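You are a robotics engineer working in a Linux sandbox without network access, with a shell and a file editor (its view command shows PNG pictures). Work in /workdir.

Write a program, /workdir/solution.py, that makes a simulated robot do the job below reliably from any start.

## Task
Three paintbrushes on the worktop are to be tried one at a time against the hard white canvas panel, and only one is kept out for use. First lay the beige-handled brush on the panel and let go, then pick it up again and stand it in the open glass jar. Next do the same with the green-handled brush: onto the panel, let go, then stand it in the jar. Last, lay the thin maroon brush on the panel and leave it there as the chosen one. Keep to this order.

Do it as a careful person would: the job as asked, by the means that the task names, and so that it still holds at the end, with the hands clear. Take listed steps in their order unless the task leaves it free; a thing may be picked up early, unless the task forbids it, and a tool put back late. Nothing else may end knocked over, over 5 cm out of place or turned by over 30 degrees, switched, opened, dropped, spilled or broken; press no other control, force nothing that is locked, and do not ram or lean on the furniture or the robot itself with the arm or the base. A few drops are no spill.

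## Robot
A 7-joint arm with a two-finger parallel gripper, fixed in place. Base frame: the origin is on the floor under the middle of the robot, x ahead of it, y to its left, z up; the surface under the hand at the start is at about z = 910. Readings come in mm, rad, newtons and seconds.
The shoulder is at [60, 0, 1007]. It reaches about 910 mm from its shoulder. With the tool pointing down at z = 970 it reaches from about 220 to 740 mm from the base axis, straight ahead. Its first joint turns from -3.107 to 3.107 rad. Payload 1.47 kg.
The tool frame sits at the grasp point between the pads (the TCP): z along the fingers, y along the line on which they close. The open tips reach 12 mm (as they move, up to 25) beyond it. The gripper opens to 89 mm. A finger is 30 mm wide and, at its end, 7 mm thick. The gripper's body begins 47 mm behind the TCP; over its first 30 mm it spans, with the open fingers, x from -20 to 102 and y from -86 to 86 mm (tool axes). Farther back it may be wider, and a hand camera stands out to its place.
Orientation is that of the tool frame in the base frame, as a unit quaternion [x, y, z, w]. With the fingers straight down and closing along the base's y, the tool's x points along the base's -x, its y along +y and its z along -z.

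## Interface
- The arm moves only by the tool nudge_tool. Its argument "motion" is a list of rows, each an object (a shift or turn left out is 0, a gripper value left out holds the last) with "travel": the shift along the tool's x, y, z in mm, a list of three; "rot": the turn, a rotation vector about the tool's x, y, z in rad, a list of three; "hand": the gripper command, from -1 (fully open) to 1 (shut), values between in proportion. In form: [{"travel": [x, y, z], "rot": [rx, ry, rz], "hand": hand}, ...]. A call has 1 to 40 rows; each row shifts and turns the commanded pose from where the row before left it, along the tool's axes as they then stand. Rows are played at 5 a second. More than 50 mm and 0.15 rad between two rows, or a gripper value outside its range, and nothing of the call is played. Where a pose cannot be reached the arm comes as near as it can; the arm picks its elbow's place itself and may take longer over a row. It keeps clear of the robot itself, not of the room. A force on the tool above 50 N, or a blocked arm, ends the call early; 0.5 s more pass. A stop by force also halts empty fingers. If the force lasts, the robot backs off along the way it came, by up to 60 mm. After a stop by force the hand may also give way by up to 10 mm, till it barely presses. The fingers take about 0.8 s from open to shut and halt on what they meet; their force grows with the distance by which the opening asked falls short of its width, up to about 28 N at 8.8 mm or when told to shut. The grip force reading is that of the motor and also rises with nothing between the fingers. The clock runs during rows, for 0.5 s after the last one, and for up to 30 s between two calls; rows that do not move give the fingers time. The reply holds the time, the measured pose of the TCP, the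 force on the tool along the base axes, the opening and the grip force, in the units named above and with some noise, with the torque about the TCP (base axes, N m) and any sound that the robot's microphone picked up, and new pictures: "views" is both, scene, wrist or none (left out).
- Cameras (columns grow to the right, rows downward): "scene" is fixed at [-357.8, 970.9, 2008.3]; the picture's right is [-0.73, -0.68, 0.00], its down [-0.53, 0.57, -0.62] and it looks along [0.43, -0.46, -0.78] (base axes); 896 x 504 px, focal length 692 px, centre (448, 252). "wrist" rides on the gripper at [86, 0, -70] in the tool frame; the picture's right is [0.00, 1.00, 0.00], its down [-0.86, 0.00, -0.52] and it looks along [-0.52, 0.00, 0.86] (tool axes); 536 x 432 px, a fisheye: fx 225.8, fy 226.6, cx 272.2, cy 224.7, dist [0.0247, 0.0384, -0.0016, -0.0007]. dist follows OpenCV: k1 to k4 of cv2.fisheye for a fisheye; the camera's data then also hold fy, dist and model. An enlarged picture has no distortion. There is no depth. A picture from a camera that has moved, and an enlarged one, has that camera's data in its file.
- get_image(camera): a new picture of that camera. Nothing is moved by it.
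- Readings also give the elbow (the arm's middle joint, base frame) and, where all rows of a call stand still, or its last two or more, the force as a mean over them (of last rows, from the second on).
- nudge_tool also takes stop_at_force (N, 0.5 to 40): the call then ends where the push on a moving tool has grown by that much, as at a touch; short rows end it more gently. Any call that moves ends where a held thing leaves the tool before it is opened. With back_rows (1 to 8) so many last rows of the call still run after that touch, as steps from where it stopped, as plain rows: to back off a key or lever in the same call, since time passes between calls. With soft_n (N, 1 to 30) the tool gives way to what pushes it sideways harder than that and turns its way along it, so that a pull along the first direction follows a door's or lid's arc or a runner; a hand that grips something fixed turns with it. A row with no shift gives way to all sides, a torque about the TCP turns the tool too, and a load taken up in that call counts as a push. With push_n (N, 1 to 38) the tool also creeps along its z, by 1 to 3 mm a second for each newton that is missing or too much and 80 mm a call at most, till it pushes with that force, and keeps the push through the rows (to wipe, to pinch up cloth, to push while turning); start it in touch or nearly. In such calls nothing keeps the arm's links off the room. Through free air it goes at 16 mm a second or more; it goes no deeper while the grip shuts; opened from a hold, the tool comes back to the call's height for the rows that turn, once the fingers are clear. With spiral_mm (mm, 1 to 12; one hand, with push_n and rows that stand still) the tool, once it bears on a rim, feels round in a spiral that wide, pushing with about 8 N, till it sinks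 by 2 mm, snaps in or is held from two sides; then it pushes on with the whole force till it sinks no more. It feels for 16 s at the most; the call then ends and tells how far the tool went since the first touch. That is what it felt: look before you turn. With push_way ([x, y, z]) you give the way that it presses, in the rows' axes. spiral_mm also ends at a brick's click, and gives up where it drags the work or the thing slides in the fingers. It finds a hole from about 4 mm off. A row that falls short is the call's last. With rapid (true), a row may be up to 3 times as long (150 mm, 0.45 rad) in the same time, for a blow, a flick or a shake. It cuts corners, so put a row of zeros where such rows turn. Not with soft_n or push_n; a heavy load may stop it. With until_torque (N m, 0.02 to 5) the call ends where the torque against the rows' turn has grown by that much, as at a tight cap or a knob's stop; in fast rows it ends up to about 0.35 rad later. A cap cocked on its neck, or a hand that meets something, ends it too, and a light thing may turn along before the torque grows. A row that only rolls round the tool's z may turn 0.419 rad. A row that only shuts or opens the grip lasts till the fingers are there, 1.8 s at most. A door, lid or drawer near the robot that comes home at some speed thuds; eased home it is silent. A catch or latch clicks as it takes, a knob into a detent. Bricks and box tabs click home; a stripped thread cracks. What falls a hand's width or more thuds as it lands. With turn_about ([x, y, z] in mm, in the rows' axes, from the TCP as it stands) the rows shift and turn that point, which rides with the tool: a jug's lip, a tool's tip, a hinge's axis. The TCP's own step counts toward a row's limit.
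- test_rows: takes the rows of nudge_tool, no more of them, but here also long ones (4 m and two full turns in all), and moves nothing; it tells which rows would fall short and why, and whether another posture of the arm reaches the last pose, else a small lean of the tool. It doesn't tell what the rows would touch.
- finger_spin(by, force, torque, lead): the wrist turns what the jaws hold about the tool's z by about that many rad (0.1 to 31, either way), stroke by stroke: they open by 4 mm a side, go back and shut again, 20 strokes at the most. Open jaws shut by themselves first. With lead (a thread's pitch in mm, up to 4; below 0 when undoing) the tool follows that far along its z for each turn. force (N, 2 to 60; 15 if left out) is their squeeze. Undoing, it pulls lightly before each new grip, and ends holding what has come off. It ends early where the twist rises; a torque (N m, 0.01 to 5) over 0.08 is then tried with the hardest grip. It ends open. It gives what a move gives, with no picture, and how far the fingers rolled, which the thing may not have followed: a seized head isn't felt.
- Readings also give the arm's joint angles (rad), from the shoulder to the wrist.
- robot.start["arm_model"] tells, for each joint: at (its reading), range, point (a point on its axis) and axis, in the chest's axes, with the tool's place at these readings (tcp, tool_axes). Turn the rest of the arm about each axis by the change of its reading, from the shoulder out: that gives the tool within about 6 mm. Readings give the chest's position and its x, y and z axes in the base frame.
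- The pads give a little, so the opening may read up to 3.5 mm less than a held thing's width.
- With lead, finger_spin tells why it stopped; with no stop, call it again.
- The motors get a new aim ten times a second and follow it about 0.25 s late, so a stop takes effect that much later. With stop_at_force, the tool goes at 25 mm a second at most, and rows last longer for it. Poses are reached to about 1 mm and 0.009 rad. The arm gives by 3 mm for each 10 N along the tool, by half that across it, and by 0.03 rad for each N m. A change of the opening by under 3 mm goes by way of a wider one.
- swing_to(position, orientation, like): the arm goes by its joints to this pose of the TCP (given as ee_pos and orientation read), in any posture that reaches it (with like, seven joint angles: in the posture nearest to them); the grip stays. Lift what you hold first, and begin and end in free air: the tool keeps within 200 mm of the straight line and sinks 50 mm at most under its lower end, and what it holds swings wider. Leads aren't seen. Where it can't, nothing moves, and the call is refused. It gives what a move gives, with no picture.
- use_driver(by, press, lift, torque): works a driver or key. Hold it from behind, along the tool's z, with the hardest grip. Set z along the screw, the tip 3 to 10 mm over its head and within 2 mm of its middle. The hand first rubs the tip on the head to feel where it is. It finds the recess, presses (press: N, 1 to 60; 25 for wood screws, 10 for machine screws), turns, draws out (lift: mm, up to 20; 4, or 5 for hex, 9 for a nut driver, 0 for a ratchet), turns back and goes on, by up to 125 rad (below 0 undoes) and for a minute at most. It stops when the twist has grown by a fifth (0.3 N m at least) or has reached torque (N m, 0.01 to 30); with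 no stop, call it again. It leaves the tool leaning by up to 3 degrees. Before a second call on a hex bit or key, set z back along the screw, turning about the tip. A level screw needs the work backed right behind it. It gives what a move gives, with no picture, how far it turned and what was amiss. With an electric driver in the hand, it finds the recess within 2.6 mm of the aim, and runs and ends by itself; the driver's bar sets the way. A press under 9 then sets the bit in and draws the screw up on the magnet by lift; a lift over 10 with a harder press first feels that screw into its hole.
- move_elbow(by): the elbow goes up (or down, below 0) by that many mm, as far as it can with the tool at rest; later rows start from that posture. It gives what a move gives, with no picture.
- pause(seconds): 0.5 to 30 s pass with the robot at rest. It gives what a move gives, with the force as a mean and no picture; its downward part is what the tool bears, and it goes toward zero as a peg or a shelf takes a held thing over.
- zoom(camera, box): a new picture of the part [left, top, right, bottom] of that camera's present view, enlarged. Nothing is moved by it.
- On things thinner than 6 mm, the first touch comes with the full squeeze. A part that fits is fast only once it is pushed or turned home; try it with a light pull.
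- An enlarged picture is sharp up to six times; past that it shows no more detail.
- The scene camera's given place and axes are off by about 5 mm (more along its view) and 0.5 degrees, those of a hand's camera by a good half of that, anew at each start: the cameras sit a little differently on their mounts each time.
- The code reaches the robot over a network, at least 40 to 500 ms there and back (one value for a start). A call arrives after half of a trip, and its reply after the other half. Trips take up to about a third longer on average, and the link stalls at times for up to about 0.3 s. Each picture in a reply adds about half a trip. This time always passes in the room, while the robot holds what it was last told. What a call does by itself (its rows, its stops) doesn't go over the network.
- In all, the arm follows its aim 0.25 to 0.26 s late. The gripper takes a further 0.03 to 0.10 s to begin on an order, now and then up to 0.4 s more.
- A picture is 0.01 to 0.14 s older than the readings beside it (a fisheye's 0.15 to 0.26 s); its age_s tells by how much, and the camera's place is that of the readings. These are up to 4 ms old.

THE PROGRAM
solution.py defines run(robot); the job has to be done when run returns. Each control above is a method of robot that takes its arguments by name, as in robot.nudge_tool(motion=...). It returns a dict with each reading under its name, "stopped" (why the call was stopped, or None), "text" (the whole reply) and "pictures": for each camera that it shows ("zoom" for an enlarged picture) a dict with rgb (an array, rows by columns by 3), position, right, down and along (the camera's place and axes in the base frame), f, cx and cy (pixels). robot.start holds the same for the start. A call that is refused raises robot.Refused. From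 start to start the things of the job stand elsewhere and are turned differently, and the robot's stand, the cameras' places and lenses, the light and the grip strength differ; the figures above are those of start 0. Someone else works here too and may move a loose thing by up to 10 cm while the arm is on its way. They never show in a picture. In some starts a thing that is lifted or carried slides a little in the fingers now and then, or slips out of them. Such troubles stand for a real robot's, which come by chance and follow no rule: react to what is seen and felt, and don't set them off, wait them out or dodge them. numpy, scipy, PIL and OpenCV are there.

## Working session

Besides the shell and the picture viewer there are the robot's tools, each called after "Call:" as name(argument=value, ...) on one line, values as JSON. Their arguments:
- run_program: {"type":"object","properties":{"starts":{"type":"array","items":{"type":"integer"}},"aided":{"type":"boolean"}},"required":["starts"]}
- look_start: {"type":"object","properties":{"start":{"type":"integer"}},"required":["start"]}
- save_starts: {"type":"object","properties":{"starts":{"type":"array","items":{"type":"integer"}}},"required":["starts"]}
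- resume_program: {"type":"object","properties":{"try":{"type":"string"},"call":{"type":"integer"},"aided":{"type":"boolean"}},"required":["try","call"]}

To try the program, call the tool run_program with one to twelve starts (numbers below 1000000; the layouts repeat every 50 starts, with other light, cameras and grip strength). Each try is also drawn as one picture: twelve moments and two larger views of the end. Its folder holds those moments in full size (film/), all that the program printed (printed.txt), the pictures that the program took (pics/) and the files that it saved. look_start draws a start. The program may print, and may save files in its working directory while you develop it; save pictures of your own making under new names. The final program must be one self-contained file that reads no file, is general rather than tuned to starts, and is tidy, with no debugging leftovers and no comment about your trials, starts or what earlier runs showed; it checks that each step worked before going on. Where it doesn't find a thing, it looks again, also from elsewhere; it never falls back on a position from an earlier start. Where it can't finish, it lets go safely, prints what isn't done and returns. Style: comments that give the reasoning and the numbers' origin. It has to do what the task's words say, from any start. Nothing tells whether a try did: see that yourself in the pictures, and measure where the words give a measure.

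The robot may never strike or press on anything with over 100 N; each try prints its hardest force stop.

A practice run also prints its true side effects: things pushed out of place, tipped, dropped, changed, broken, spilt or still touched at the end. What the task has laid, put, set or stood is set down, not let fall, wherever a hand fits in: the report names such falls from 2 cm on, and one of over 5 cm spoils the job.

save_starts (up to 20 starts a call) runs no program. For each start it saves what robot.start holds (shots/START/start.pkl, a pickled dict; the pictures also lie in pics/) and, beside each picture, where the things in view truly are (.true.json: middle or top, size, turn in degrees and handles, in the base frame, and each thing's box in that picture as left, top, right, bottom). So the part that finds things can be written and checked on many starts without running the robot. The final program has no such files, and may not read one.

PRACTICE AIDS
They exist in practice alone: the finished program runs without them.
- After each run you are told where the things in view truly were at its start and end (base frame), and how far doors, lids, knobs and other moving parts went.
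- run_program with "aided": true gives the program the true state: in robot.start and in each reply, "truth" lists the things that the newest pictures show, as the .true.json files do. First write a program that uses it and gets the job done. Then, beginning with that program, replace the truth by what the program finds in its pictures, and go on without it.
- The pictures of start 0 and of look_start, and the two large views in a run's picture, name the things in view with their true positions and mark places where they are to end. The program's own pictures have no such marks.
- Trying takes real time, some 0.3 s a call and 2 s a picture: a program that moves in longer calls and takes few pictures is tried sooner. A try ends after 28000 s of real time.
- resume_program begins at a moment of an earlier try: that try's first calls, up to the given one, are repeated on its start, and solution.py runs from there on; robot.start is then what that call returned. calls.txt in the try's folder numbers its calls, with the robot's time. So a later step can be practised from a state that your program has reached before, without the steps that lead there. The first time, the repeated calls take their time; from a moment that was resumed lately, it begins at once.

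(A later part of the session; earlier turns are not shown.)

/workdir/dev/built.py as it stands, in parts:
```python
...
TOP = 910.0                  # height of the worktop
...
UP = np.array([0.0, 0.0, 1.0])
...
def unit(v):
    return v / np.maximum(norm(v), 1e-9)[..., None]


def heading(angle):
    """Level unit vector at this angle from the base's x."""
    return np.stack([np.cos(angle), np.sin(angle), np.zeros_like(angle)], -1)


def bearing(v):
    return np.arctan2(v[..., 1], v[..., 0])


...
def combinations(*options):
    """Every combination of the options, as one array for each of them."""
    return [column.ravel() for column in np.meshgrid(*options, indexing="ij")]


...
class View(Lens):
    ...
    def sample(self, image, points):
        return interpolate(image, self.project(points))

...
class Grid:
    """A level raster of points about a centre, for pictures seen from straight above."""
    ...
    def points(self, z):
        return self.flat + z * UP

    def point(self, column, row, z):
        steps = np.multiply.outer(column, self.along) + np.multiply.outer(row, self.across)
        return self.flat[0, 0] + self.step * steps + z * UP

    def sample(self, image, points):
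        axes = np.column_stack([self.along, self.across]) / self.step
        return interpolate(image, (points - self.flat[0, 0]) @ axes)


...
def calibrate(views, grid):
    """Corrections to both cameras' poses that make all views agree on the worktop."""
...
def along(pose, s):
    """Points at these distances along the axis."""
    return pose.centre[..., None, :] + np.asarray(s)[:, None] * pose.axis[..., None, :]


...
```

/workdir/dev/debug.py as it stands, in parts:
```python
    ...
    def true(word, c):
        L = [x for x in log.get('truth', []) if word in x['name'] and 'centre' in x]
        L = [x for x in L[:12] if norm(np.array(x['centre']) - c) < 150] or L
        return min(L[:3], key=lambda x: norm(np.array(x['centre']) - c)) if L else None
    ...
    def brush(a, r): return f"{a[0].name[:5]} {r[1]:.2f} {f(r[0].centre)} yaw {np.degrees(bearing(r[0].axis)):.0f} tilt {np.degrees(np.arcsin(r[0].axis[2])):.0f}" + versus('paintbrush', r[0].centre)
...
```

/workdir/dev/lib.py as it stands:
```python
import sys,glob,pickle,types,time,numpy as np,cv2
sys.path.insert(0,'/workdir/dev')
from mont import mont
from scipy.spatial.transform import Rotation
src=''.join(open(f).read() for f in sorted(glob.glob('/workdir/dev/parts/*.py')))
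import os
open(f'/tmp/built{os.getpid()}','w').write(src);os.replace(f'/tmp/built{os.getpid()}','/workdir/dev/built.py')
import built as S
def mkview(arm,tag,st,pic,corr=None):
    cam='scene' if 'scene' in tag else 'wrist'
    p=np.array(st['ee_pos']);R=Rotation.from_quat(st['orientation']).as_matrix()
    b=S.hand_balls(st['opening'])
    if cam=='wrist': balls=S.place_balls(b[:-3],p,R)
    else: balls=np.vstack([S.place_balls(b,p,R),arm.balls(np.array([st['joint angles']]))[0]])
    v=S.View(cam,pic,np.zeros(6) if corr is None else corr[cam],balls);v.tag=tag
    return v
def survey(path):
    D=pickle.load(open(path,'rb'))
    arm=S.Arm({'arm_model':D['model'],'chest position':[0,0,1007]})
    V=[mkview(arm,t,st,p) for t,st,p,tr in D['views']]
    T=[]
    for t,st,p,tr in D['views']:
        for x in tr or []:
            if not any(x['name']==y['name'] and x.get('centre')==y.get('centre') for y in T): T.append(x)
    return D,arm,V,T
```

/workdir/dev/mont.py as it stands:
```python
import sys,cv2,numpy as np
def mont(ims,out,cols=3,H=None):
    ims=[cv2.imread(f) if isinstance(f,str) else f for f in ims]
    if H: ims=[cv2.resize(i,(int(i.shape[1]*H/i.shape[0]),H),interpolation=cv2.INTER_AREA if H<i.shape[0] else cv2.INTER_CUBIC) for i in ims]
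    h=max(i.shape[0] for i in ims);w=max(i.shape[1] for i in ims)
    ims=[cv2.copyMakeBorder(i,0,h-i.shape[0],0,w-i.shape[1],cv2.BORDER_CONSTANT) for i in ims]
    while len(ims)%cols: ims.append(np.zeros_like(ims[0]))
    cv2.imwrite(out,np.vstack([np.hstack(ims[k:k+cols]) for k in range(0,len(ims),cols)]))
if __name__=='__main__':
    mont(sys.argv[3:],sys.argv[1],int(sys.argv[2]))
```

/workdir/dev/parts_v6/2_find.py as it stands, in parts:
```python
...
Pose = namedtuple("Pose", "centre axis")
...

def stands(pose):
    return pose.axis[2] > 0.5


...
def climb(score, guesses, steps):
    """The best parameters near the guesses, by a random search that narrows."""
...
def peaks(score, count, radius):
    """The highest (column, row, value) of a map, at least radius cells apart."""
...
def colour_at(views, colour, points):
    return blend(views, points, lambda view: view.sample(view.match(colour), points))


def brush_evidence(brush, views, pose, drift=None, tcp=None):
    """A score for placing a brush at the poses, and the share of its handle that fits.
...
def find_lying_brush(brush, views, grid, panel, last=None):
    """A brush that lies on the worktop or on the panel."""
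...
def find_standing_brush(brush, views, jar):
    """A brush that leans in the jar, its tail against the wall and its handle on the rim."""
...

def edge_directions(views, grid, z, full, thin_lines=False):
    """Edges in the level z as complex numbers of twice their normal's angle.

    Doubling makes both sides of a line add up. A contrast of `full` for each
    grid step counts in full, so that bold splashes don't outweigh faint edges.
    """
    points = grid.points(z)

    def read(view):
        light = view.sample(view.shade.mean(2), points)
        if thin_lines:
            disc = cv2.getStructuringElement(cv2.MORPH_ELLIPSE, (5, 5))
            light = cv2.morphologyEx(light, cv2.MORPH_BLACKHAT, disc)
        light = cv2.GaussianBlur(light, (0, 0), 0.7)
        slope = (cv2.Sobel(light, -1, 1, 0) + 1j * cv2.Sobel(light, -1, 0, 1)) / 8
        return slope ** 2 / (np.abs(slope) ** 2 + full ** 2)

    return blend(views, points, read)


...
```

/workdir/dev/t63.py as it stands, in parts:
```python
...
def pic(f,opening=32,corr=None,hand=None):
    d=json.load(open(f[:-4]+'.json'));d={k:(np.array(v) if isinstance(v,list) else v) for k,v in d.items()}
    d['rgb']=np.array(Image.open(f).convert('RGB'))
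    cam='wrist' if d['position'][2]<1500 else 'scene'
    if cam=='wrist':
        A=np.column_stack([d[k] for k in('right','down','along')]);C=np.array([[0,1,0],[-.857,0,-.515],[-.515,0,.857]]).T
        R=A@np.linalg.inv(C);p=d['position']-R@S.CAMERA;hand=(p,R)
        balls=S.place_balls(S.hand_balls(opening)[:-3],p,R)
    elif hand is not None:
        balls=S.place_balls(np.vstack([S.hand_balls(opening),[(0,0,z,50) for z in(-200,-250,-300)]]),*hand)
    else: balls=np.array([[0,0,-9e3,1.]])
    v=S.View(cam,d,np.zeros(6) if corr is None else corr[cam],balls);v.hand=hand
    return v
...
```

View /workdir/dev/m.png

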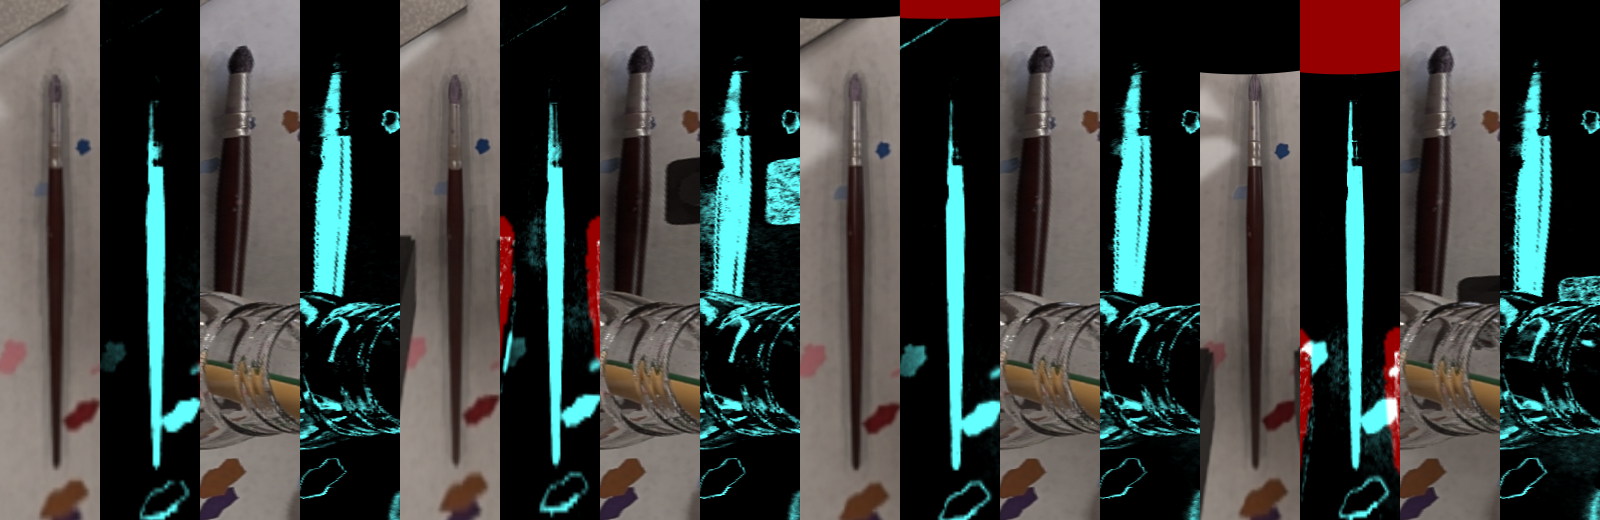

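```bash
cd /workdir/dev; sed -i "s/cam='wrist' if d\['position'\]\[2\]<1500 else 'scene'/cam='wrist' if d['position'][2]<1400 else 'scene'/" t63.py; cat >> t63.py <<'E'
    for n in (261,265,271,275):
        w=pic(D+f'{n}_wrist.png',32,corr);z=pic(D+f'{n+1}_zoom.png',32,corr,w.hand)
        for v in (w,z):
            for name,off in(('handle',0),('left',7),('right',-7),('far',20)):
                sh=v.sample(v.shade,S.along(true,np.linspace(10,45,12))+off*np.cross(S.UP,true.axis));sh=np.median(sh,0)
                ch=(sh[0]-(sh[1]+sh[2])/2)+.866j*(sh[1]-sh[2]);print(f'{v.camera[0]} {name} L{sh.mean():.2f} c{abs(ch):.2f} h{np.degrees(np.angle(ch)):.0f}',end=' | ')
            print()
E
python t63.py
```

```text
{'wrist': array([ 5.59486143e-01,  1.47099505e+00, -7.73135000e-01,  2.17289073e-03,
        2.64265277e-03,  1.25006108e-03]), 'scene': array([-1.57650477e+00, -4.66551825e-01, -7.18178603e+00, -5.29179670e-03,
       -6.51727566e-03,  1.08356655e-02])}
261 1.4 1.0 0.66
265 -15.1 -1.0 0.66
271 2.9 1.0 0.65
275 2.9 1.0 0.63
w handle L-1.65 c0.60 h6 | w left L-0.51 c0.01 h38 | w right L-0.47 c0.03 h-128 | w far L-0.27 c0.03 h25 | 
s handle L-1.92 c0.64 h2 | s left L-1.31 c0.26 h6 | s right L-2.29 c0.37 h9 | s far L-0.24 c0.03 h23 | 
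w handle L-1.67 c0.48 h5 | w left L-0.63 c0.01 h39 | w right L-0.80 c0.03 h22 | w far L-0.36 c0.03 h37 | 
s handle L-2.16 c0.61 h3 | s left L-1.43 c0.25 h7 | s right L-2.43 c0.36 h3 | s far L-1.80 c0.09 h1 | 
w handle L-1.48 c0.44 h1 | w left L-0.48 c0.02 h28 | w right L-0.55 c0.02 h-125 | w far L-0.25 c0.03 h24 | 
s handle L-1.92 c0.62 h-0 | s left L-1.31 c0.27 h-3 | s right L-2.30 c0.34 h2 | s far L-0.22 c0.02 h23 | 
w handle L-1.53 c0.45 h3 | w left L-0.50 c0.01 h9 | w right L-0.53 c0.01 h-59 | w far L-0.22 c0.02 h27 | 
s handle L-1.95 c0.62 h2 | s left L-1.31 c0.26 h1 | s right L-2.33 c0.36 h1 | s far L-0.26 c0.03 h18 | 
```

Call:
run_program(starts=[238,239,240,241,242,243,244,245,246,247])

```text
start 238: the program ran to its end; ended at 449 s after 274 calls; force stops 0; side effects: none; picture: runs/028_start238/film.png
truly, at the start (base frame, mm): flat paintbrush middle [120.0, 507.0, 917.0], turned 97.0 degrees; small canvas panel middle [337.0, 381.0, 912.0], turned -134.0 degrees; brush jar top [252.0, 791.0, 914.0], turned 31.0 degrees; flat paintbrush middle [178.0, 630.0, 917.0], turned 144.0 degrees; short maroon paintbrush middle [474.0, 553.0, 914.0], turned 83.0 degrees
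truly, at the end (base frame, mm): flat paintbrush middle [232.0, 801.0, 1023.0], turned 152.0 degrees; small canvas panel middle [337.0, 381.0, 912.0], turned -134.0 degrees; brush jar top [252.0, 791.0, 914.0], turned 31.0 degrees; flat paintbrush middle [267.0, 775.0, 1025.0], turned -73.0 degrees; short maroon paintbrush middle [337.0, 377.0, 918.0], turned 101.0 degrees; water mister trigger middle [423.0, 777.0, 1090.0], turned to -0.0 degrees (shut 0.0, open 20.0); water mister middle [405.0, 752.0, 1022.0], turned -125.0 degrees; glass jar middle [252.0, 791.0, 961.0], turned 31.0 degrees
truly, parts that move: water mister trigger turns from 0 (shut) to 20 (open) degrees: -0 at the start, -0 to -0 on the way, -0 at the end; green paint pump head slides from 0 (shut) to 20 (open) mm: -0 at the start, -0 to -0 on the way, -0 at the end; tap spout turns from 0 (shut) to 60 (open) degrees: 0 at the start, 0 to 0 on the way, 0 at the end; tap lever turns from 0 (shut) to 40 (open) degrees: -0 at the start, -0 to -0 on the way, -0 at the end
Done: two brushes stand in the jar, the maroon one lies on the panel.

start 239: the program ran to its end; ended at 381 s after 274 calls; force stops 0; side effects: none; picture: runs/028_start239/film.png
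truly, at the start (base frame, mm): flat paintbrush middle [22.0, 552.0, 917.0], turned 127.0 degrees; small canvas panel middle [245.0, 340.0, 912.0], turned -42.0 degrees; brush jar top [307.0, 542.0, 914.0], turned -107.0 degrees; flat paintbrush middle [156.0, 556.0, 917.0], turned 143.0 degrees; short maroon paintbrush middle [396.0, 397.0, 914.0], turned 131.0 degrees
truly, at the end (base frame, mm): flat paintbrush middle [303.0, 563.0, 1023.0], turned 100.0 degrees; small canvas panel middle [255.0, 339.0, 912.0], turned -43.0 degrees; flat paintbrush middle [292.0, 557.0, 1025.0], turned 106.0 degrees; short maroon paintbrush middle [253.0, 337.0, 918.0], turned 82.0 degrees; glass jar middle [307.0, 542.0, 961.0], turned -107.0 degrees; green paint pump head middle [534.0, 423.0, 1095.0], slid to -0.0 (shut 0.0, open 20.0); rubber stamp middle [391.0, 144.0, 949.0], turned -45.0 degrees; water mister trigger middle [352.0, 706.0, 1090.0], turned to -0.0 degrees (shut 0.0, open 20.0); water mister middle [334.0, 681.0, 1022.0], turned -125.0 degrees; ink pad middle [479.0, 239.0, 918.0], turned -45.0 degrees; mixing cup middle [386.0, 601.0, 936.0], turned 135.0 degrees; green paint pump middle [549.0, 438.0, 988.0], turned -45.0 degrees
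truly, parts that move: water mister trigger turns from 0 (shut) to 20 (open) degrees: -0 at the start, -0 to -0 on the way, -0 at the end; green paint pump head slides from 0 (shut) to 20 (open) mm: -0 at the start, -0 to -0 on the way, -0 at the end
Done: two brushes stand in the jar, the maroon one lies on the panel.

start 240: the program ran to its end; ended at 447 s after 274 calls; force stops 0; side effects: none; picture: runs/028_start240/film.png
truly, at the start (base frame, mm): flat paintbrush middle [380.0, 195.0, 917.0], turned 112.0 degrees; small canvas panel middle [578.0, 7.0, 912.0], turned 133.0 degrees; brush jar top [518.0, 646.0, 914.0], turned 155.0 degrees; flat paintbrush middle [431.0, 326.0, 917.0], turned 140.0 degrees; short maroon paintbrush middle [641.0, 157.0, 914.0], turned -51.0 degrees; tap spout middle [251.0, 810.0, 1182.0], turned to 0.0 degrees (shut 0.0, open 60.0)
truly, at the end (base frame, mm): flat paintbrush middle [530.0, 664.0, 1024.0], turned 66.0 degrees; small canvas panel middle [579.0, 7.0, 912.0], turned 134.0 degrees; brush jar top [518.0, 646.0, 914.0], turned 155.0 degrees; flat paintbrush middle [510.0, 625.0, 1024.0], turned -92.0 degrees; short maroon paintbrush middle [573.0, 8.0, 918.0], turned -100.0 degrees; water mister trigger middle [635.0, 423.0, 1090.0], turned to -0.0 degrees (shut 0.0, open 20.0); water mister middle [617.0, 398.0, 1022.0], turned -125.0 degrees
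truly, parts that move: tap spout turns from 0 (shut) to 60 (open) degrees: 0 at the start, 0 to 0 on the way, 0 at the end; tap lever turns from 0 (shut) to 40 (open) degrees: -0 at the start, -0 to -0 on the way, -0 at the end; water mister trigger turns from 0 (shut) to 20 (open) degrees: -0 at the start, -0 to -0 on the way, -0 at the end; green paint pump head slides from 0 (shut) to 20 (open) mm: -0 at the start, -0 to -0 on the way, -0 at the end; top sink unit drawer slides from 0 (shut) to 475 (open) mm: 0 at the start, 0 to 0 on the way, 0 at the end; second sink unit drawer slides from 0 (shut) to 475 (open) mm: 0 at the start, 0 to 0 on the way, 0 at the end; third sink unit drawer slides from 0 (shut) to 475 (open) mm: 0 at the start, 0 to 0 on the way, 0 at the end
Done: two brushes stand in the jar, the maroon one lies on the panel.

start 241: the program ran to its end; ended at 434 s after 274 calls; force stops 0; side effects: none; picture: runs/028_start241/film.png
truly, at the start (base frame, mm): flat paintbrush middle [123.0, 513.0, 917.0], turned 135.0 degrees; small canvas panel middle [312.0, 329.0, 912.0], turned 18.0 degrees; brush jar top [414.0, 624.0, 914.0], turned -165.0 degrees; flat paintbrush middle [147.0, 586.0, 917.0], turned 132.0 degrees; short maroon paintbrush middle [408.0, 524.0, 914.0], turned 138.0 degrees; rubber stamp middle [462.0, 214.0, 949.0], turned -45.0 degrees; ink pad middle [550.0, 310.0, 918.0], turned -45.0 degrees; green paint pump head middle [676.0, 423.0, 1095.0], slid to -0.0 (shut 0.0, open 20.0)
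truly, at the end (base frame, mm): flat paintbrush middle [401.0, 641.0, 1023.0], turned 118.0 degrees; small canvas panel middle [312.0, 329.0, 912.0], turned 18.0 degrees; flat paintbrush middle [423.0, 604.0, 1024.0], turned -83.0 degrees; short maroon paintbrush middle [312.0, 328.0, 918.0], turned -108.0 degrees; glass jar middle [414.0, 624.0, 961.0], turned -164.0 degrees; rubber stamp middle [462.0, 214.0, 949.0], turned -45.0 degrees; ink pad middle [550.0, 310.0, 918.0], turned -45.0 degrees; green paint pump head middle [676.0, 423.0, 1095.0], slid to -0.0 (shut 0.0, open 20.0); mixing cup middle [528.0, 600.0, 936.0], turned 135.0 degrees; water mister trigger middle [423.0, 777.0, 1090.0], turned to -0.0 degrees (shut 0.0, open 20.0); water mister middle [405.0, 752.0, 1022.0], turned -125.0 degrees
truly, parts that move: green paint pump head slides from 0 (shut) to 20 (open) mm: -0 at the start, -0 to -0 on the way, -0 at the end; water mister trigger turns from 0 (shut) to 20 (open) degrees: -0 at the start, -0 to -0 on the way, -0 at the end
Done: two brushes stand in the jar, the maroon one lies on the panel.

start 242: the program ran to its end; ended at 647 s after 418 calls; force stops 0; side effects: none; picture: runs/028_start242/film.png
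truly, at the start (base frame, mm): flat paintbrush middle [105.0, 488.0, 917.0], turned 69.0 degrees; small canvas panel middle [342.0, 262.0, 912.0], turned 145.0 degrees; flat paintbrush middle [210.0, 592.0, 917.0], turned 135.0 degrees; short maroon paintbrush middle [486.0, 460.0, 914.0], turned -179.0 degrees; rubber stamp middle [462.0, 144.0, 949.0], turned -45.0 degrees; ink pad middle [550.0, 239.0, 918.0], turned -45.0 degrees; green paint pump head middle [699.0, 438.0, 1095.0], slid to -0.0 (shut 0.0, open 20.0); green paint pump middle [714.0, 453.0, 988.0], turned -45.0 degrees; mixing cup middle [552.0, 615.0, 936.0], turned 135.0 degrees; mixing cup middle [663.0, 578.0, 936.0], turned 135.0 degrees
truly, at the end (base frame, mm): flat paintbrush middle [-66.0, 1125.0, 747.0], turned -55.0 degrees; small canvas panel middle [345.0, 263.0, 912.0], turned 147.0 degrees; brush jar top [153.0, 740.0, 914.0], turned -42.0 degrees; flat paintbrush middle [132.0, 734.0, 1023.0], turned -159.0 degrees; short maroon paintbrush middle [344.0, 263.0, 918.0], turned 92.0 degrees; rubber stamp middle [462.0, 144.0, 949.0], turned -45.0 degrees; ink pad middle [550.0, 239.0, 918.0], turned -45.0 degrees; green paint pump head middle [699.0, 438.0, 1095.0], slid to -0.0 (shut 0.0, open 20.0); water mister middle [405.0, 681.0, 1022.0], turned -125.0 degrees; water mister trigger middle [423.0, 706.0, 1090.0], turned to -0.0 degrees (shut 0.0, open 20.0)
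truly, parts that move: green paint pump head slides from 0 (shut) to 20 (open) mm: -0 at the start, -0 to -0 on the way, -0 at the end; water mister trigger turns from 0 (shut) to 20 (open) degrees: -0 at the start, -0 to -0 on the way, -0 at the end; tap spout turns from 0 (shut) to 60 (open) degrees: 0 at the start, 0 to 0 on the way, 0 at the end; tap lever turns from 0 (shut) to 40 (open) degrees: -0 at the start, -0 to -0 on the way, -0 at the end
Setback: the beige brush has slipped out of the fingers
Setback: the beige brush isn't seen in the jar
Setback: can't find the beige brush
Not done: the result couldn't be confirmed

start 243: the program ran to its end; ended at 417 s after 276 calls; force stops 0; side effects: none; picture: runs/028_start243/film.png
truly, at the start (base frame, mm): flat paintbrush middle [31.0, 555.0, 917.0], turned 125.0 degrees; small canvas panel middle [299.0, 327.0, 912.0], turned -114.0 degrees; flat paintbrush middle [195.0, 561.0, 917.0], turned -37.0 degrees; short maroon paintbrush middle [432.0, 451.0, 914.0], turned 172.0 degrees; glass jar middle [317.0, 669.0, 961.0], turned 113.0 degrees
truly, at the end (base frame, mm): flat paintbrush middle [299.0, 682.0, 1023.0], turned 140.0 degrees; small canvas panel middle [303.0, 330.0, 912.0], turned -114.0 degrees; flat paintbrush middle [320.0, 647.0, 1025.0], turned -109.0 degrees; short maroon paintbrush middle [301.0, 330.0, 918.0], turned 120.0 degrees; glass jar middle [317.0, 669.0, 961.0], turned 113.0 degrees; water mister trigger middle [458.0, 741.0, 1090.0], turned to -0.0 degrees (shut 0.0, open 20.0); water mister middle [441.0, 716.0, 1022.0], turned -125.0 degrees; mixing cup middle [501.0, 628.0, 936.0], turned 135.0 degrees; green paint pump head middle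 [648.0, 450.0, 1095.0], slid to -0.0 (shut 0.0, open 20.0); rubber stamp middle [497.0, 179.0, 949.0], turned -45.0 degrees; top sink unit drawer middle [430.0, 453.0, 787.0], slid to 0.0 (shut 0.0, open 475.0)
truly, parts that move: water mister trigger turns from 0 (shut) to 20 (open) degrees: -0 at the start, -0 to -0 on the way, -0 at the end; green paint pump head slides from 0 (shut) to 20 (open) mm: -0 at the start, -0 to -0 on the way, -0 at the end; top sink unit drawer slides from 0 (shut) to 475 (open) mm: 0 at the start, 0 to 0 on the way, 0 at the end; second sink unit drawer slides from 0 (shut) to 475 (open) mm: 0 at the start, 0 to 0 on the way, 0 at the end
Done: two brushes stand in the jar, the maroon one lies on the panel.

start 244: the program ran to its end; ended at 427 s after 274 calls; force stops 0; side effects: none; picture: runs/028_start244/film.png
truly, at the start (base frame, mm): flat paintbrush middle [113.0, 573.0, 917.0], turned 163.0 degrees; small canvas panel middle [328.0, 362.0, 912.0], turned -13.0 degrees; brush jar top [240.0, 752.0, 914.0], turned 36.0 degrees; flat paintbrush middle [213.0, 665.0, 917.0], turned 135.0 degrees; short maroon paintbrush middle [499.0, 596.0, 914.0], turned 149.0 degrees; rubber stamp middle [462.0, 214.0, 949.0], turned -45.0 degrees; ink pad middle [550.0, 310.0, 918.0], turned -45.0 degrees
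truly, at the end (base frame, mm): flat paintbrush middle [231.0, 772.0, 1023.0], turned 121.0 degrees; small canvas panel middle [331.0, 365.0, 912.0], turned -13.0 degrees; brush jar top [240.0, 752.0, 914.0], turned 36.0 degrees; flat paintbrush middle [221.0, 763.0, 1025.0], turned 127.0 degrees; short maroon paintbrush middle [332.0, 362.0, 918.0], turned 112.0 degrees; glass jar middle [240.0, 752.0, 961.0], turned 36.0 degrees; water mister trigger middle [423.0, 777.0, 1090.0], turned to -0.0 degrees (shut 0.0, open 20.0); water mister middle [405.0, 752.0, 1022.0], turned -125.0 degrees; rubber stamp middle [462.0, 214.0, 949.0], turned -45.0 degrees
truly, parts that move: green paint pump head slides from 0 (shut) to 20 (open) mm: -0 at the start, -0 to -0 on the way, -0 at the end; water mister trigger turns from 0 (shut) to 20 (open) degrees: -0 at the start, -0 to -0 on the way, -0 at the end; top sink unit drawer slides from 0 (shut) to 475 (open) mm: 0 at the start, 0 to 0 on the way, 0 at the end; second sink unit drawer slides from 0 (shut) to 475 (open) mm: 0 at the start, 0 to 0 on the way, 0 at the end; tap spout turns from 0 (shut) to 60 (open) degrees: 0 at the start, 0 to 0 on the way, 0 at the end
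Done: two brushes stand in the jar, the maroon one lies on the panel.

start 245: the program ran to its end; ended at 433 s after 275 calls; force stops 0; side effects: none; picture: runs/028_start245/film.png
truly, at the start (base frame, mm): flat paintbrush middle [377.0, 415.0, 917.0], turned 112.0 degrees; small canvas panel middle [457.0, 64.0, 912.0], turned 126.0 degrees; brush jar top [652.0, 305.0, 914.0], turned 153.0 degrees; flat paintbrush middle [501.0, 314.0, 917.0], turned 106.0 degrees; short maroon paintbrush middle [668.0, 139.0, 914.0], turned 92.0 degrees
truly, at the end (base frame, mm): flat paintbrush middle [670.0, 318.0, 1023.0], turned 51.0 degrees; small canvas panel middle [457.0, 65.0, 912.0], turned 127.0 degrees; brush jar top [652.0, 305.0, 914.0], turned 153.0 degrees; flat paintbrush middle [659.0, 326.0, 1024.0], turned 59.0 degrees; short maroon paintbrush middle [456.0, 66.0, 918.0], turned 72.0 degrees; glass jar middle [652.0, 305.0, 961.0], turned 153.0 degrees; water mister trigger middle [798.0, 251.0, 1090.0], turned to -0.0 degrees (shut 0.0, open 20.0); water mister middle [768.0, 245.0, 1022.0], turned -170.0 degrees; mixing cup middle [723.0, 95.0, 936.0], turned 90.0 degrees; green paint pump head middle [702.0, -135.0, 1095.0], slid to -0.0 (shut 0.0, open 20.0); rubber stamp middle [428.0, -175.0, 949.0], turned -90.0 degrees
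truly, parts that move: water mister trigger turns from 0 (shut) to 20 (open) degrees: -0 at the start, -0 to -0 on the way, -0 at the end; green paint pump head slides from 0 (shut) to 20 (open) mm: -0 at the start, -0 to -0 on the way, -0 at the end
Done: two brushes stand in the jar, the maroon one lies on the panel.

start 246: the program ran to its end; ended at 428 s after 305 calls; force stops 0; side effects: none; picture: runs/028_start246/film.png
truly, at the start (base frame, mm): flat paintbrush middle [438.0, 246.0, 917.0], turned 79.0 degrees; small canvas panel middle [491.0, -68.0, 912.0], turned -92.0 degrees; brush jar top [706.0, 136.0, 914.0], turned 101.0 degrees; flat paintbrush middle [570.0, 283.0, 917.0], turned 77.0 degrees; short maroon paintbrush middle [690.0, -96.0, 914.0], turned 105.0 degrees; glass jar middle [706.0, 136.0, 961.0], turned 101.0 degrees
truly, at the end (base frame, mm): flat paintbrush middle [723.0, 151.0, 1023.0], turned 40.0 degrees; small canvas panel middle [494.0, -71.0, 912.0], turned -93.0 degrees; brush jar top [706.0, 136.0, 914.0], turned 101.0 degrees; flat paintbrush middle [696.0, 116.0, 1025.0], turned -143.0 degrees; short maroon paintbrush middle [492.0, -69.0, 918.0], turned 32.0 degrees; rubber stamp middle [478.0, -275.0, 949.0], turned -90.0 degrees; ink pad middle [608.0, -270.0, 918.0], turned -90.0 degrees; green paint pump head middle [815.0, -235.0, 1095.0], slid to -0.0 (shut 0.0, open 20.0); green paint pump middle [836.0, -235.0, 988.0], turned -90.0 degrees
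truly, parts that move: water mister trigger turns from 0 (shut) to 20 (open) degrees: -0 at the start, -0 to -0 on the way, -0 at the end; tap spout turns from 0 (shut) to 60 (open) degrees: 0 at the start, 0 to 0 on the way, 0 at the end; green paint pump head slides from 0 (shut) to 20 (open) mm: -0 at the start, -0 to -0 on the way, -0 at the end; top sink unit drawer slides from 0 (shut) to 475 (open) mm: 0 at the start, 0 to 0 on the way, 0 at the end; second sink unit drawer slides from 0 (shut) to 475 (open) mm: 0 at the start, 0 to 0 on the way, 0 at the end; third sink unit drawer slides from 0 (shut) to 475 (open) mm: 0 at the start, 0 to 0 on the way, 0 at the end
Setback: the green brush isn't seen in the jar
Done: two brushes stand in the jar, the maroon one lies on the panel.

start 247: the program ran to its end; ended at 427 s after 274 calls; force stops 0; side effects: none; picture: runs/028_start247/film.png
truly, at the start (base frame, mm): flat paintbrush middle [80.0, 486.0, 917.0], turned 135.0 degrees; small canvas panel middle [303.0, 313.0, 912.0], turned -135.0 degrees; brush jar top [179.0, 712.0, 914.0], turned 3.0 degrees; flat paintbrush middle [103.0, 549.0, 917.0], turned 147.0 degrees; short maroon paintbrush middle [350.0, 481.0, 914.0], turned 90.0 degrees
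truly, at the end (base frame, mm): flat paintbrush middle [167.0, 731.0, 1023.0], turned 132.0 degrees; small canvas panel middle [308.0, 314.0, 912.0], turned -135.0 degrees; brush jar top [179.0, 712.0, 914.0], turned 3.0 degrees; flat paintbrush middle [159.0, 720.0, 1024.0], turned 137.0 degrees; short maroon paintbrush middle [310.0, 315.0, 918.0], turned 99.0 degrees; glass jar middle [179.0, 712.0, 961.0], turned 3.0 degrees; water mister trigger middle [387.0, 741.0, 1090.0], turned to -0.0 degrees (shut 0.0, open 20.0); water mister middle [370.0, 716.0, 1022.0], turned -125.0 degrees; mixing cup middle [485.0, 573.0, 936.0], turned 135.0 degrees; rubber stamp middle [426.0, 179.0, 949.0], turned -45.0 degrees
truly, parts that move: water mister trigger turns from 0 (shut) to 20 (open) degrees: -0 at the start, -0 to -0 on the way, -0 at the end; green paint pump head slides from 0 (shut) to 20 (open) mm: -0 at the start, -0 to -0 on the way, -0 at the end; top sink unit drawer slides from 0 (shut) to 475 (open) mm: 0 at the start, 0 to 0 on the way, 0 at the end; second sink unit drawer slides from 0 (shut) to 475 (open) mm: 0 at the start, 0 to 0 on the way, 0 at the end; tap spout turns from 0 (shut) to 60 (open) degrees: 0 at the start, 0 to 0 on the way, 0 at the end
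Done: two brushes stand in the jar, the maroon one lies on the panel.
```

View /workdir/runs/028_start242/film.png

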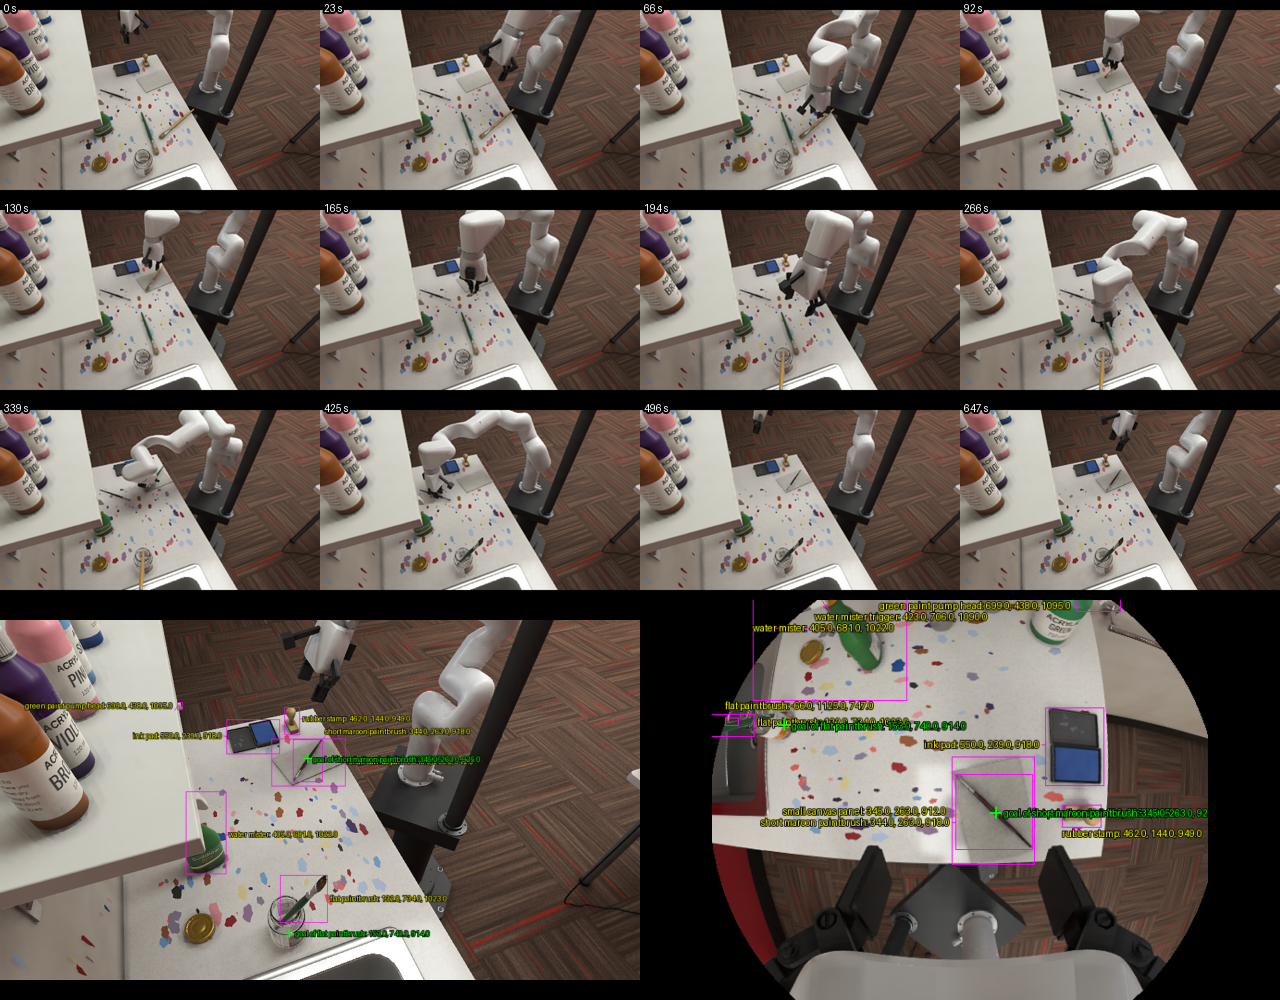

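```bash
cd /workdir/runs/028_start242; sed -n 92,150p calls.txt | cut -c1-60 | paste - - - ; ls pics | grep png | sed -n 30,60p | tr '\n' ' '
```

```text
92 153.3 s pause	93 154.2 s nudge_tool	94 155.4 s pause
95 156.5 s nudge_tool	96 157.7 s pause	97 159.6 s nudge_tool
98 160.8 s pause	99 161.0 s get_image	100 161.3 s zoom
101 165.3 s swing_to	102 167.6 s swing_to	103 168.8 s pause
104 169.0 s get_image	105 169.3 s zoom	106 169.7 s zoom
107 172.0 s nudge_tool	108 173.2 s pause	109 173.4 s get_image
110 173.7 s zoom	111 174.1 s zoom	112 176.6 s nudge_tool
113 177.8 s pause	114 180.6 s nudge_tool	115 181.8 s pause
116 183.1 s nudge_tool	117 184.3 s pause	118 185.8 s nudge_tool
119 187.0 s pause	120 190.2 s swing_to	121 191.4 s pause
122 192.8 s nudge_tool	123 194.0 s pause	124 194.2 s get_image
125 194.5 s zoom	126 194.9 s zoom	127 197.6 s swing_to
128 198.8 s pause	129 199.0 s get_image	130 199.3 s zoom
131 199.7 s zoom	132 201.4 s swing_to	133 202.6 s pause
134 202.8 s get_image	135 203.1 s zoom	136 203.4 s zoom
137 205.3 s swing_to	138 206.6 s swing_to	139 207.8 s swing_to
140 209.8 s swing_to	141 211.0 s pause	142 211.2 s get_image
143 211.5 s zoom	144 211.8 s zoom	145 214.3 s swing_to
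146 215.5 s pause	147 215.7 s get_image	148 216.0 s zoom
149 216.3 s zoom	150 218.4 s swing_to	
076_zoom.png 089_wrist.png 090_zoom.png 097_wrist.png 098_zoom.png 101_wrist.png 102_zoom.png 117_wrist.png 118_zoom.png 123_wrist.png 124_zoom.png 125_zoom.png 128_wrist.png 129_zoom.png 130_zoom.png 146_wrist.png 147_zoom.png 148_zoom.png 151_wrist.png 152_zoom.png 153_zoom.png 156_wrist.png 157_zoom.png 158_zoom.png 169_wrist.png 170_zoom.png 171_zoom.png 174_wrist.png 175_zoom.png 176_zoom.png 180_wrist.png 
```

```bash
cd /workdir/dev; python - <<'E'
from mont import mont
import cv2
D='/workdir/runs/028_start242/pics/'
ims=[]
for n in ('123_wrist','124_zoom','128_wrist','129_zoom','146_wrist','147_zoom','151_wrist','152_zoom'):
    im=cv2.imread(D+n+'.png');cv2.putText(im,n,(5,25),0,.8,(0,255,255),2);ims.append(im)
mont(ims,'m.png',4,300)
E
```

```text
(no output)
```

View /workdir/dev/m.png

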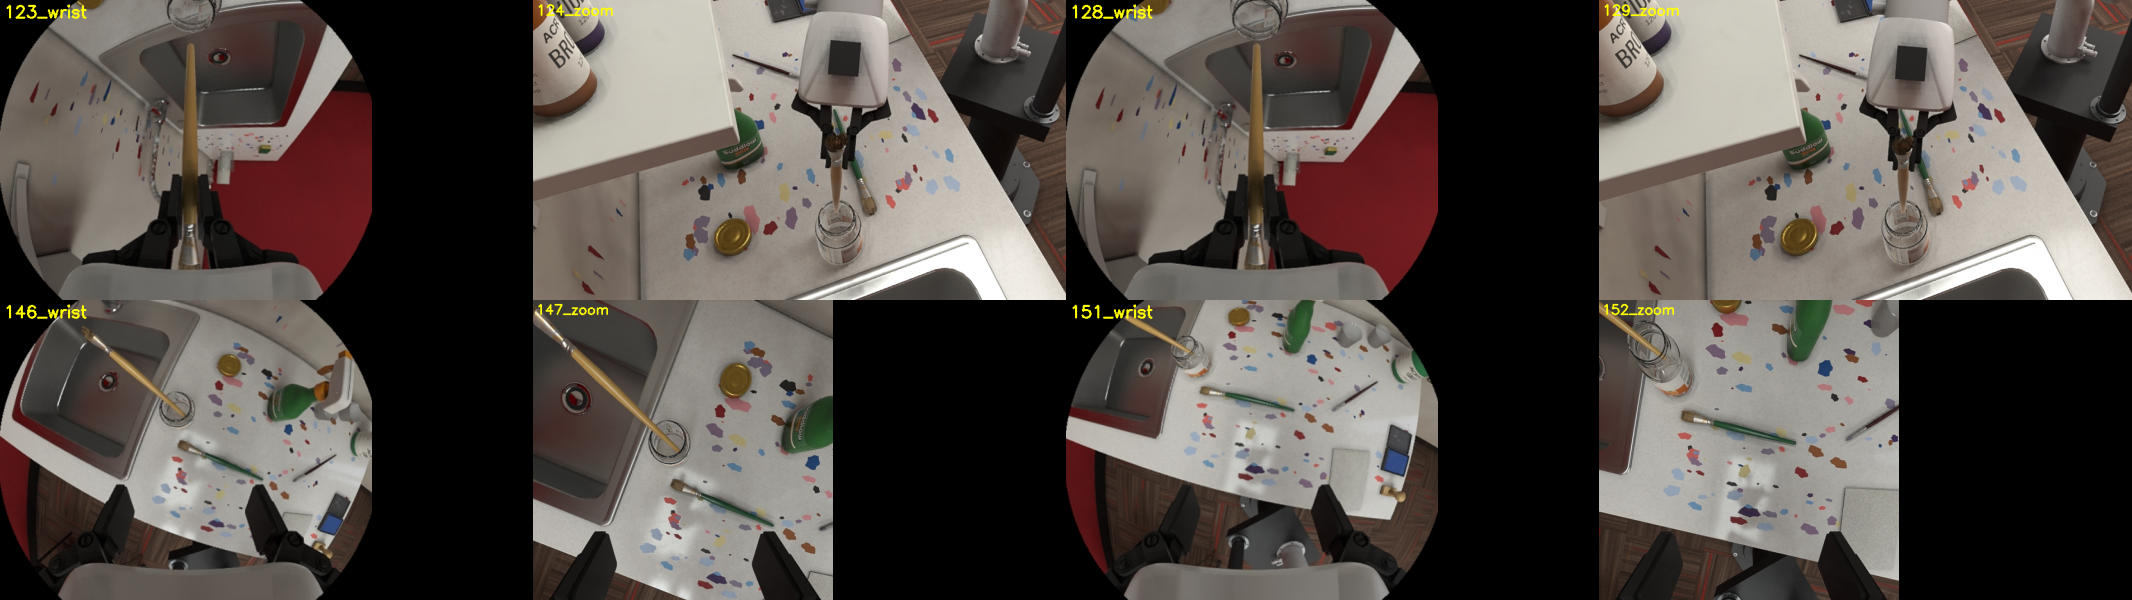

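```bash
cd /workdir; cat > solution.py <<'E'
def run(robot):
    print(robot.start['text'][:700]); print(list(robot.start))
    r = robot.pause(seconds=1.0)
    r = robot.get_image(camera='scene')
    print([{k: v for k, v in x.items() if k != 'box'} for x in r['truth'] if 'flat paint' in x['name'] or 'glass' in x['name']])
E
```

```text
(no output)
```

Call:
resume_program(try="028_start242", call=114, aided=true)

```text
start 242: the program ran to its end; ended at 183 s after 2 calls; force stops 0; side effects: none; picture: runs/029_start242/film.png
truly, at the start (base frame, mm): flat paintbrush middle [105.0, 488.0, 917.0], turned 69.0 degrees; small canvas panel middle [342.0, 262.0, 912.0], turned 145.0 degrees; flat paintbrush middle [210.0, 592.0, 917.0], turned 135.0 degrees; short maroon paintbrush middle [486.0, 460.0, 914.0], turned -179.0 degrees; rubber stamp middle [462.0, 144.0, 949.0], turned -45.0 degrees; ink pad middle [550.0, 239.0, 918.0], turned -45.0 degrees; green paint pump head middle [699.0, 438.0, 1095.0], slid to -0.0 (shut 0.0, open 20.0); green paint pump middle [714.0, 453.0, 988.0], turned -45.0 degrees; mixing cup middle [552.0, 615.0, 936.0], turned 135.0 degrees; mixing cup middle [663.0, 578.0, 936.0], turned 135.0 degrees
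truly, at the end (base frame, mm): flat paintbrush middle [111.0, 817.0, 1045.0], turned 117.0 degrees; small canvas panel middle [343.0, 262.0, 912.0], turned 146.0 degrees; brush jar top [153.0, 740.0, 914.0], turned -42.0 degrees; flat paintbrush middle [210.0, 592.0, 917.0], turned 135.0 degrees; short maroon paintbrush middle [486.0, 460.0, 914.0], turned -179.0 degrees; glass jar middle [153.0, 740.0, 961.0], turned -42.0 degrees; lid middle [318.0, 813.0, 917.0], turned 135.0 degrees; water mister middle [405.0, 681.0, 1022.0], turned -125.0 degrees; violet paint bottle middle [295.0, 858.0, 1478.0], turned -67.0 degrees; brown paint bottle middle [257.0, 900.0, 1478.0], turned -38.0 degrees; tap spout middle [39.0, 1093.0, 1182.0], turned to 0.0 degrees (shut 0.0, open 60.0); pink paint bottle middle [366.0, 783.0, 1478.0], turned -70.0 degrees; tap lever middle [136.0, 1105.0, 982.0], turned to -0.0 degrees (shut 0.0, open 40.0); sky blue paint bottle middle [414.0, 744.0, 1478.0], turned -11.0 degrees
truly, parts that move: green paint pump head slides from 0 (shut) to 20 (open) mm: -0 at the start, -0 to -0 on the way, -0 at the end; tap spout turns from 0 (shut) to 60 (open) degrees: 0 at the start, 0 to 0 on the way, 0 at the end; tap lever turns from 0 (shut) to 40 (open) degrees: -0 at the start, -0 to -0 on the way, -0 at the end
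time_s: 180.6
ee_pos: [141.7, 735.7, 1160.5]
orientation: [0.774, -0.489, -0.314, -0.252]
force: [0.6, -0.6, 0.0]
ft_torque: [0.01, 0.02, -0.03]
opening: 0.0
gripper_force: 16.7
joint angles: [1.276, 0.443, 0.14, 1.25, 0.469, 0.759, 2.279]
elbow: [102.1, 168.0, 1248.0]
joints allow a turn about the tool's z of: [0.873, -5.934]
chest position: [-0.2, -0.2, 1007.0]
chest axes: [[1.0, 0.0, 0.0], [0.0, 1.0, 0.0], [0.0, 0.0, 1.0]]
stopped in row 11: the held thing left the tool; the commanded pose is now the measured one
['stopped', 'text', 'time_s', 'ee_pos', 'orientation', 'force', 'ft_torque', 'opening', 'gripper_force', 'joint angles', 'elbow', "joints allow a turn about the tool's z of", 'chest position', 'chest axes', 'stopped in row 11', 'truth', 'pictures', 'arm_model']
[{'name': 'flat paintbrush', 'centre': [111.0, 817.0, 1045.0], 'size': [240.0, 22.0, 14.0], 'yaw': 117.0, 'tilt': 62, 'foot_top_z': [986.0, 1104.0]}, {'name': 'flat paintbrush', 'centre': [210.0, 592.0, 917.0], 'size': [240.0, 22.0, 14.0], 'yaw': 135.0, 'tilt': 0, 'foot_top_z': [909.0, 925.0]}, {'name': 'glass jar', 'centre': [153.0, 740.0, 961.0], 'size': [72.0, 72.0, 103.0], 'yaw': -42.0, 'tilt': 0, 'foot_top_z': [910.0, 1013.0]}]
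```

```bash
cd /workdir/dev; ./build.sh final; md5sum ../solution.py; python - <<'E'
def edit(p,old,new):
    s=open(p).read();assert s.count(old)==1,(p,old);open(p,'w').write(s.replace(old,new))
F='parts/2_find.py'
edit(F,'''def stands(pose):
    return pose.axis[2] > 0.5
''','''def lies(pose):
    return abs(pose.axis[2]) < 0.1


def stands(pose):
    """With its tail on the jar's floor, a brush can lean by 30 degrees at most."""
    return pose.axis[2] > 0.85
''')
edit(F,'''def edge_directions(''','''def find_propped_brush(brush, views, grid):
    """A brush that has fallen with one end up: against a thing, or across the jar's neck."""
    # Level by level, the small spots that have its colour from all sides.
    spots = []
    for z in np.arange(TOP + 10, TOP + 200, 8):
        level = colour_at(views, brush.colour, grid.points(z))
        spots += [(value, *grid.point(column, row, z))
                  for column, row, value in peaks(level - cv2.blur(level, (9, 9)), 3, 6)]
    spots = np.array(sorted(spots)[-30:])[:, 1:]

    def pose_of(x):
        # Flatter than this it lies, and steeper it stands.
        rise = np.copysign(np.clip(np.abs(x[..., 4:]), 0.17, 0.95), x[..., 4:])
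        return Pose(x[..., :3], np.cos(rise) * heading(x[..., 3]) + np.sin(rise) * UP)

    def best_of(centres, axes):
        guesses = np.column_stack([centres, bearing(axes), np.arcsin(axes[:, 2])])
        return pose_of(climb(lambda x: brush_evidence(brush, views, pose_of(x))[0], guesses,
                             (2, 2, 2, 0.025, 0.025)))

    # Lines through any two spots are tried first, then the place and way round on the best.
    a, b = (spots[k] for k in combinations(*[range(len(spots))] * 2))
    pose = best_of((a + b) / 2, unit(b - a))
    ahead, way = combinations(range(-90, 91, 3), (1, -1))
    pose = best_of(along(pose, ahead), np.outer(way, pose.axis))
    return pose, brush_evidence(brush, views, pose)[1]


def edge_directions(''')
E
cat > t64.py <<'E'
from t63 import *
D='/workdir/runs/028_start242/pics/'
def surv(files,corr=None):
    V=[];hand=None
    for f in files:
        v=pic(f,89,corr,hand);hand=v.hand or hand;V.append(v)
    return V
A=sorted(glob.glob(D+'*.png'));A=[f for f in A if not f.endswith('000_scene.png') and not f.endswith('000_wrist.png')]
V=surv(A[:18]);n=S.heading(np.radians(45.));al=np.cross(S.UP,n)
corr=S.calibrate([v for v in V if not v.fisheye],S.Grid(n*560+910*S.UP,al,(640,330),1.5))
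i=A.index(D+'146_wrist.png');V=surv(A[i:i+18],corr);print([v.camera[0] for v in V])
panel=S.Pose(np.array([343,262,914.]),S.heading(np.radians(56.)));jar=np.array([153,740,910.])
e=np.radians(28);true=S.Pose(np.array([111,817,1045.]),np.cos(e)*S.heading(np.radians(117.))+np.sin(e)*S.UP)
grid=S.Grid(n*560+910*S.UP,al,(640,330),1.5)
for b,c in zip(S.BRUSHES,([142,736,0.],[210,592,0.],[486,460,0.])):
    t=time.time();P=S.find_propped_brush(b,V,S.Grid(np.array(c),al,(260,260),3.0));t=time.time()-t
    for name,(p,s) in (('propped',P),('standing',S.find_standing_brush(b,V,jar)),('lying',S.find_lying_brush(b,V,grid,panel))):
        print(b.name,name,p.centre.round(),p.axis.round(2),'share %.2f ev %.2f'%(s,S.brush_evidence(b,V,p)[0]),'%.1fs'%t)
print(true)
E
python t64.py
```

```text
1675 ../solution.py
54fa5772dab22c66581bad13b48b58b6  ../solution.py
['w', 'w', 's', 'w', 'w', 's', 'w', 'w', 's', 'w', 'w', 's', 'w', 'w', 's', 'w', 'w', 's']
beige brush propped [ 112.  816. 1045.] [-0.42  0.81  0.4 ] share 0.91 ev 9.37 5.1s
beige brush standing [ 159.  713. 1024.] [ 0.05 -0.39  0.92] share 0.67 ev 2.17 5.1s
beige brush lying [135. 793. 917.] [-0.42  0.91  0.  ] share 0.31 ev 2.15 5.1s
green brush propped [234. 568. 926.] [ 0.69 -0.7   0.18] share 0.64 ev 9.30 5.1s
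green brush standing [ 140.  723. 1027.] [ 0.11 -0.32  0.94] share -0.00 ev 1.60 5.1s
green brush lying [210. 592. 917.] [-0.7   0.71  0.  ] share 0.89 ev 17.32 5.1s
maroon brush propped [438. 491. 959.] [ 0.17 -0.59 -0.79] share 0.33 ev 5.53 5.1s
maroon brush standing [ 148.  728. 1007.] [-0.05 -0.36  0.93] share -0.05 ev 0.21 5.1s
maroon brush lying [486. 461. 914.] [-1.   -0.01  0.  ] share 0.89 ev 19.45 5.1s
Pose(centre=array([ 111.,  817., 1045.]), axis=array([-0.40084982,  0.78671207,  0.46947156]))
```

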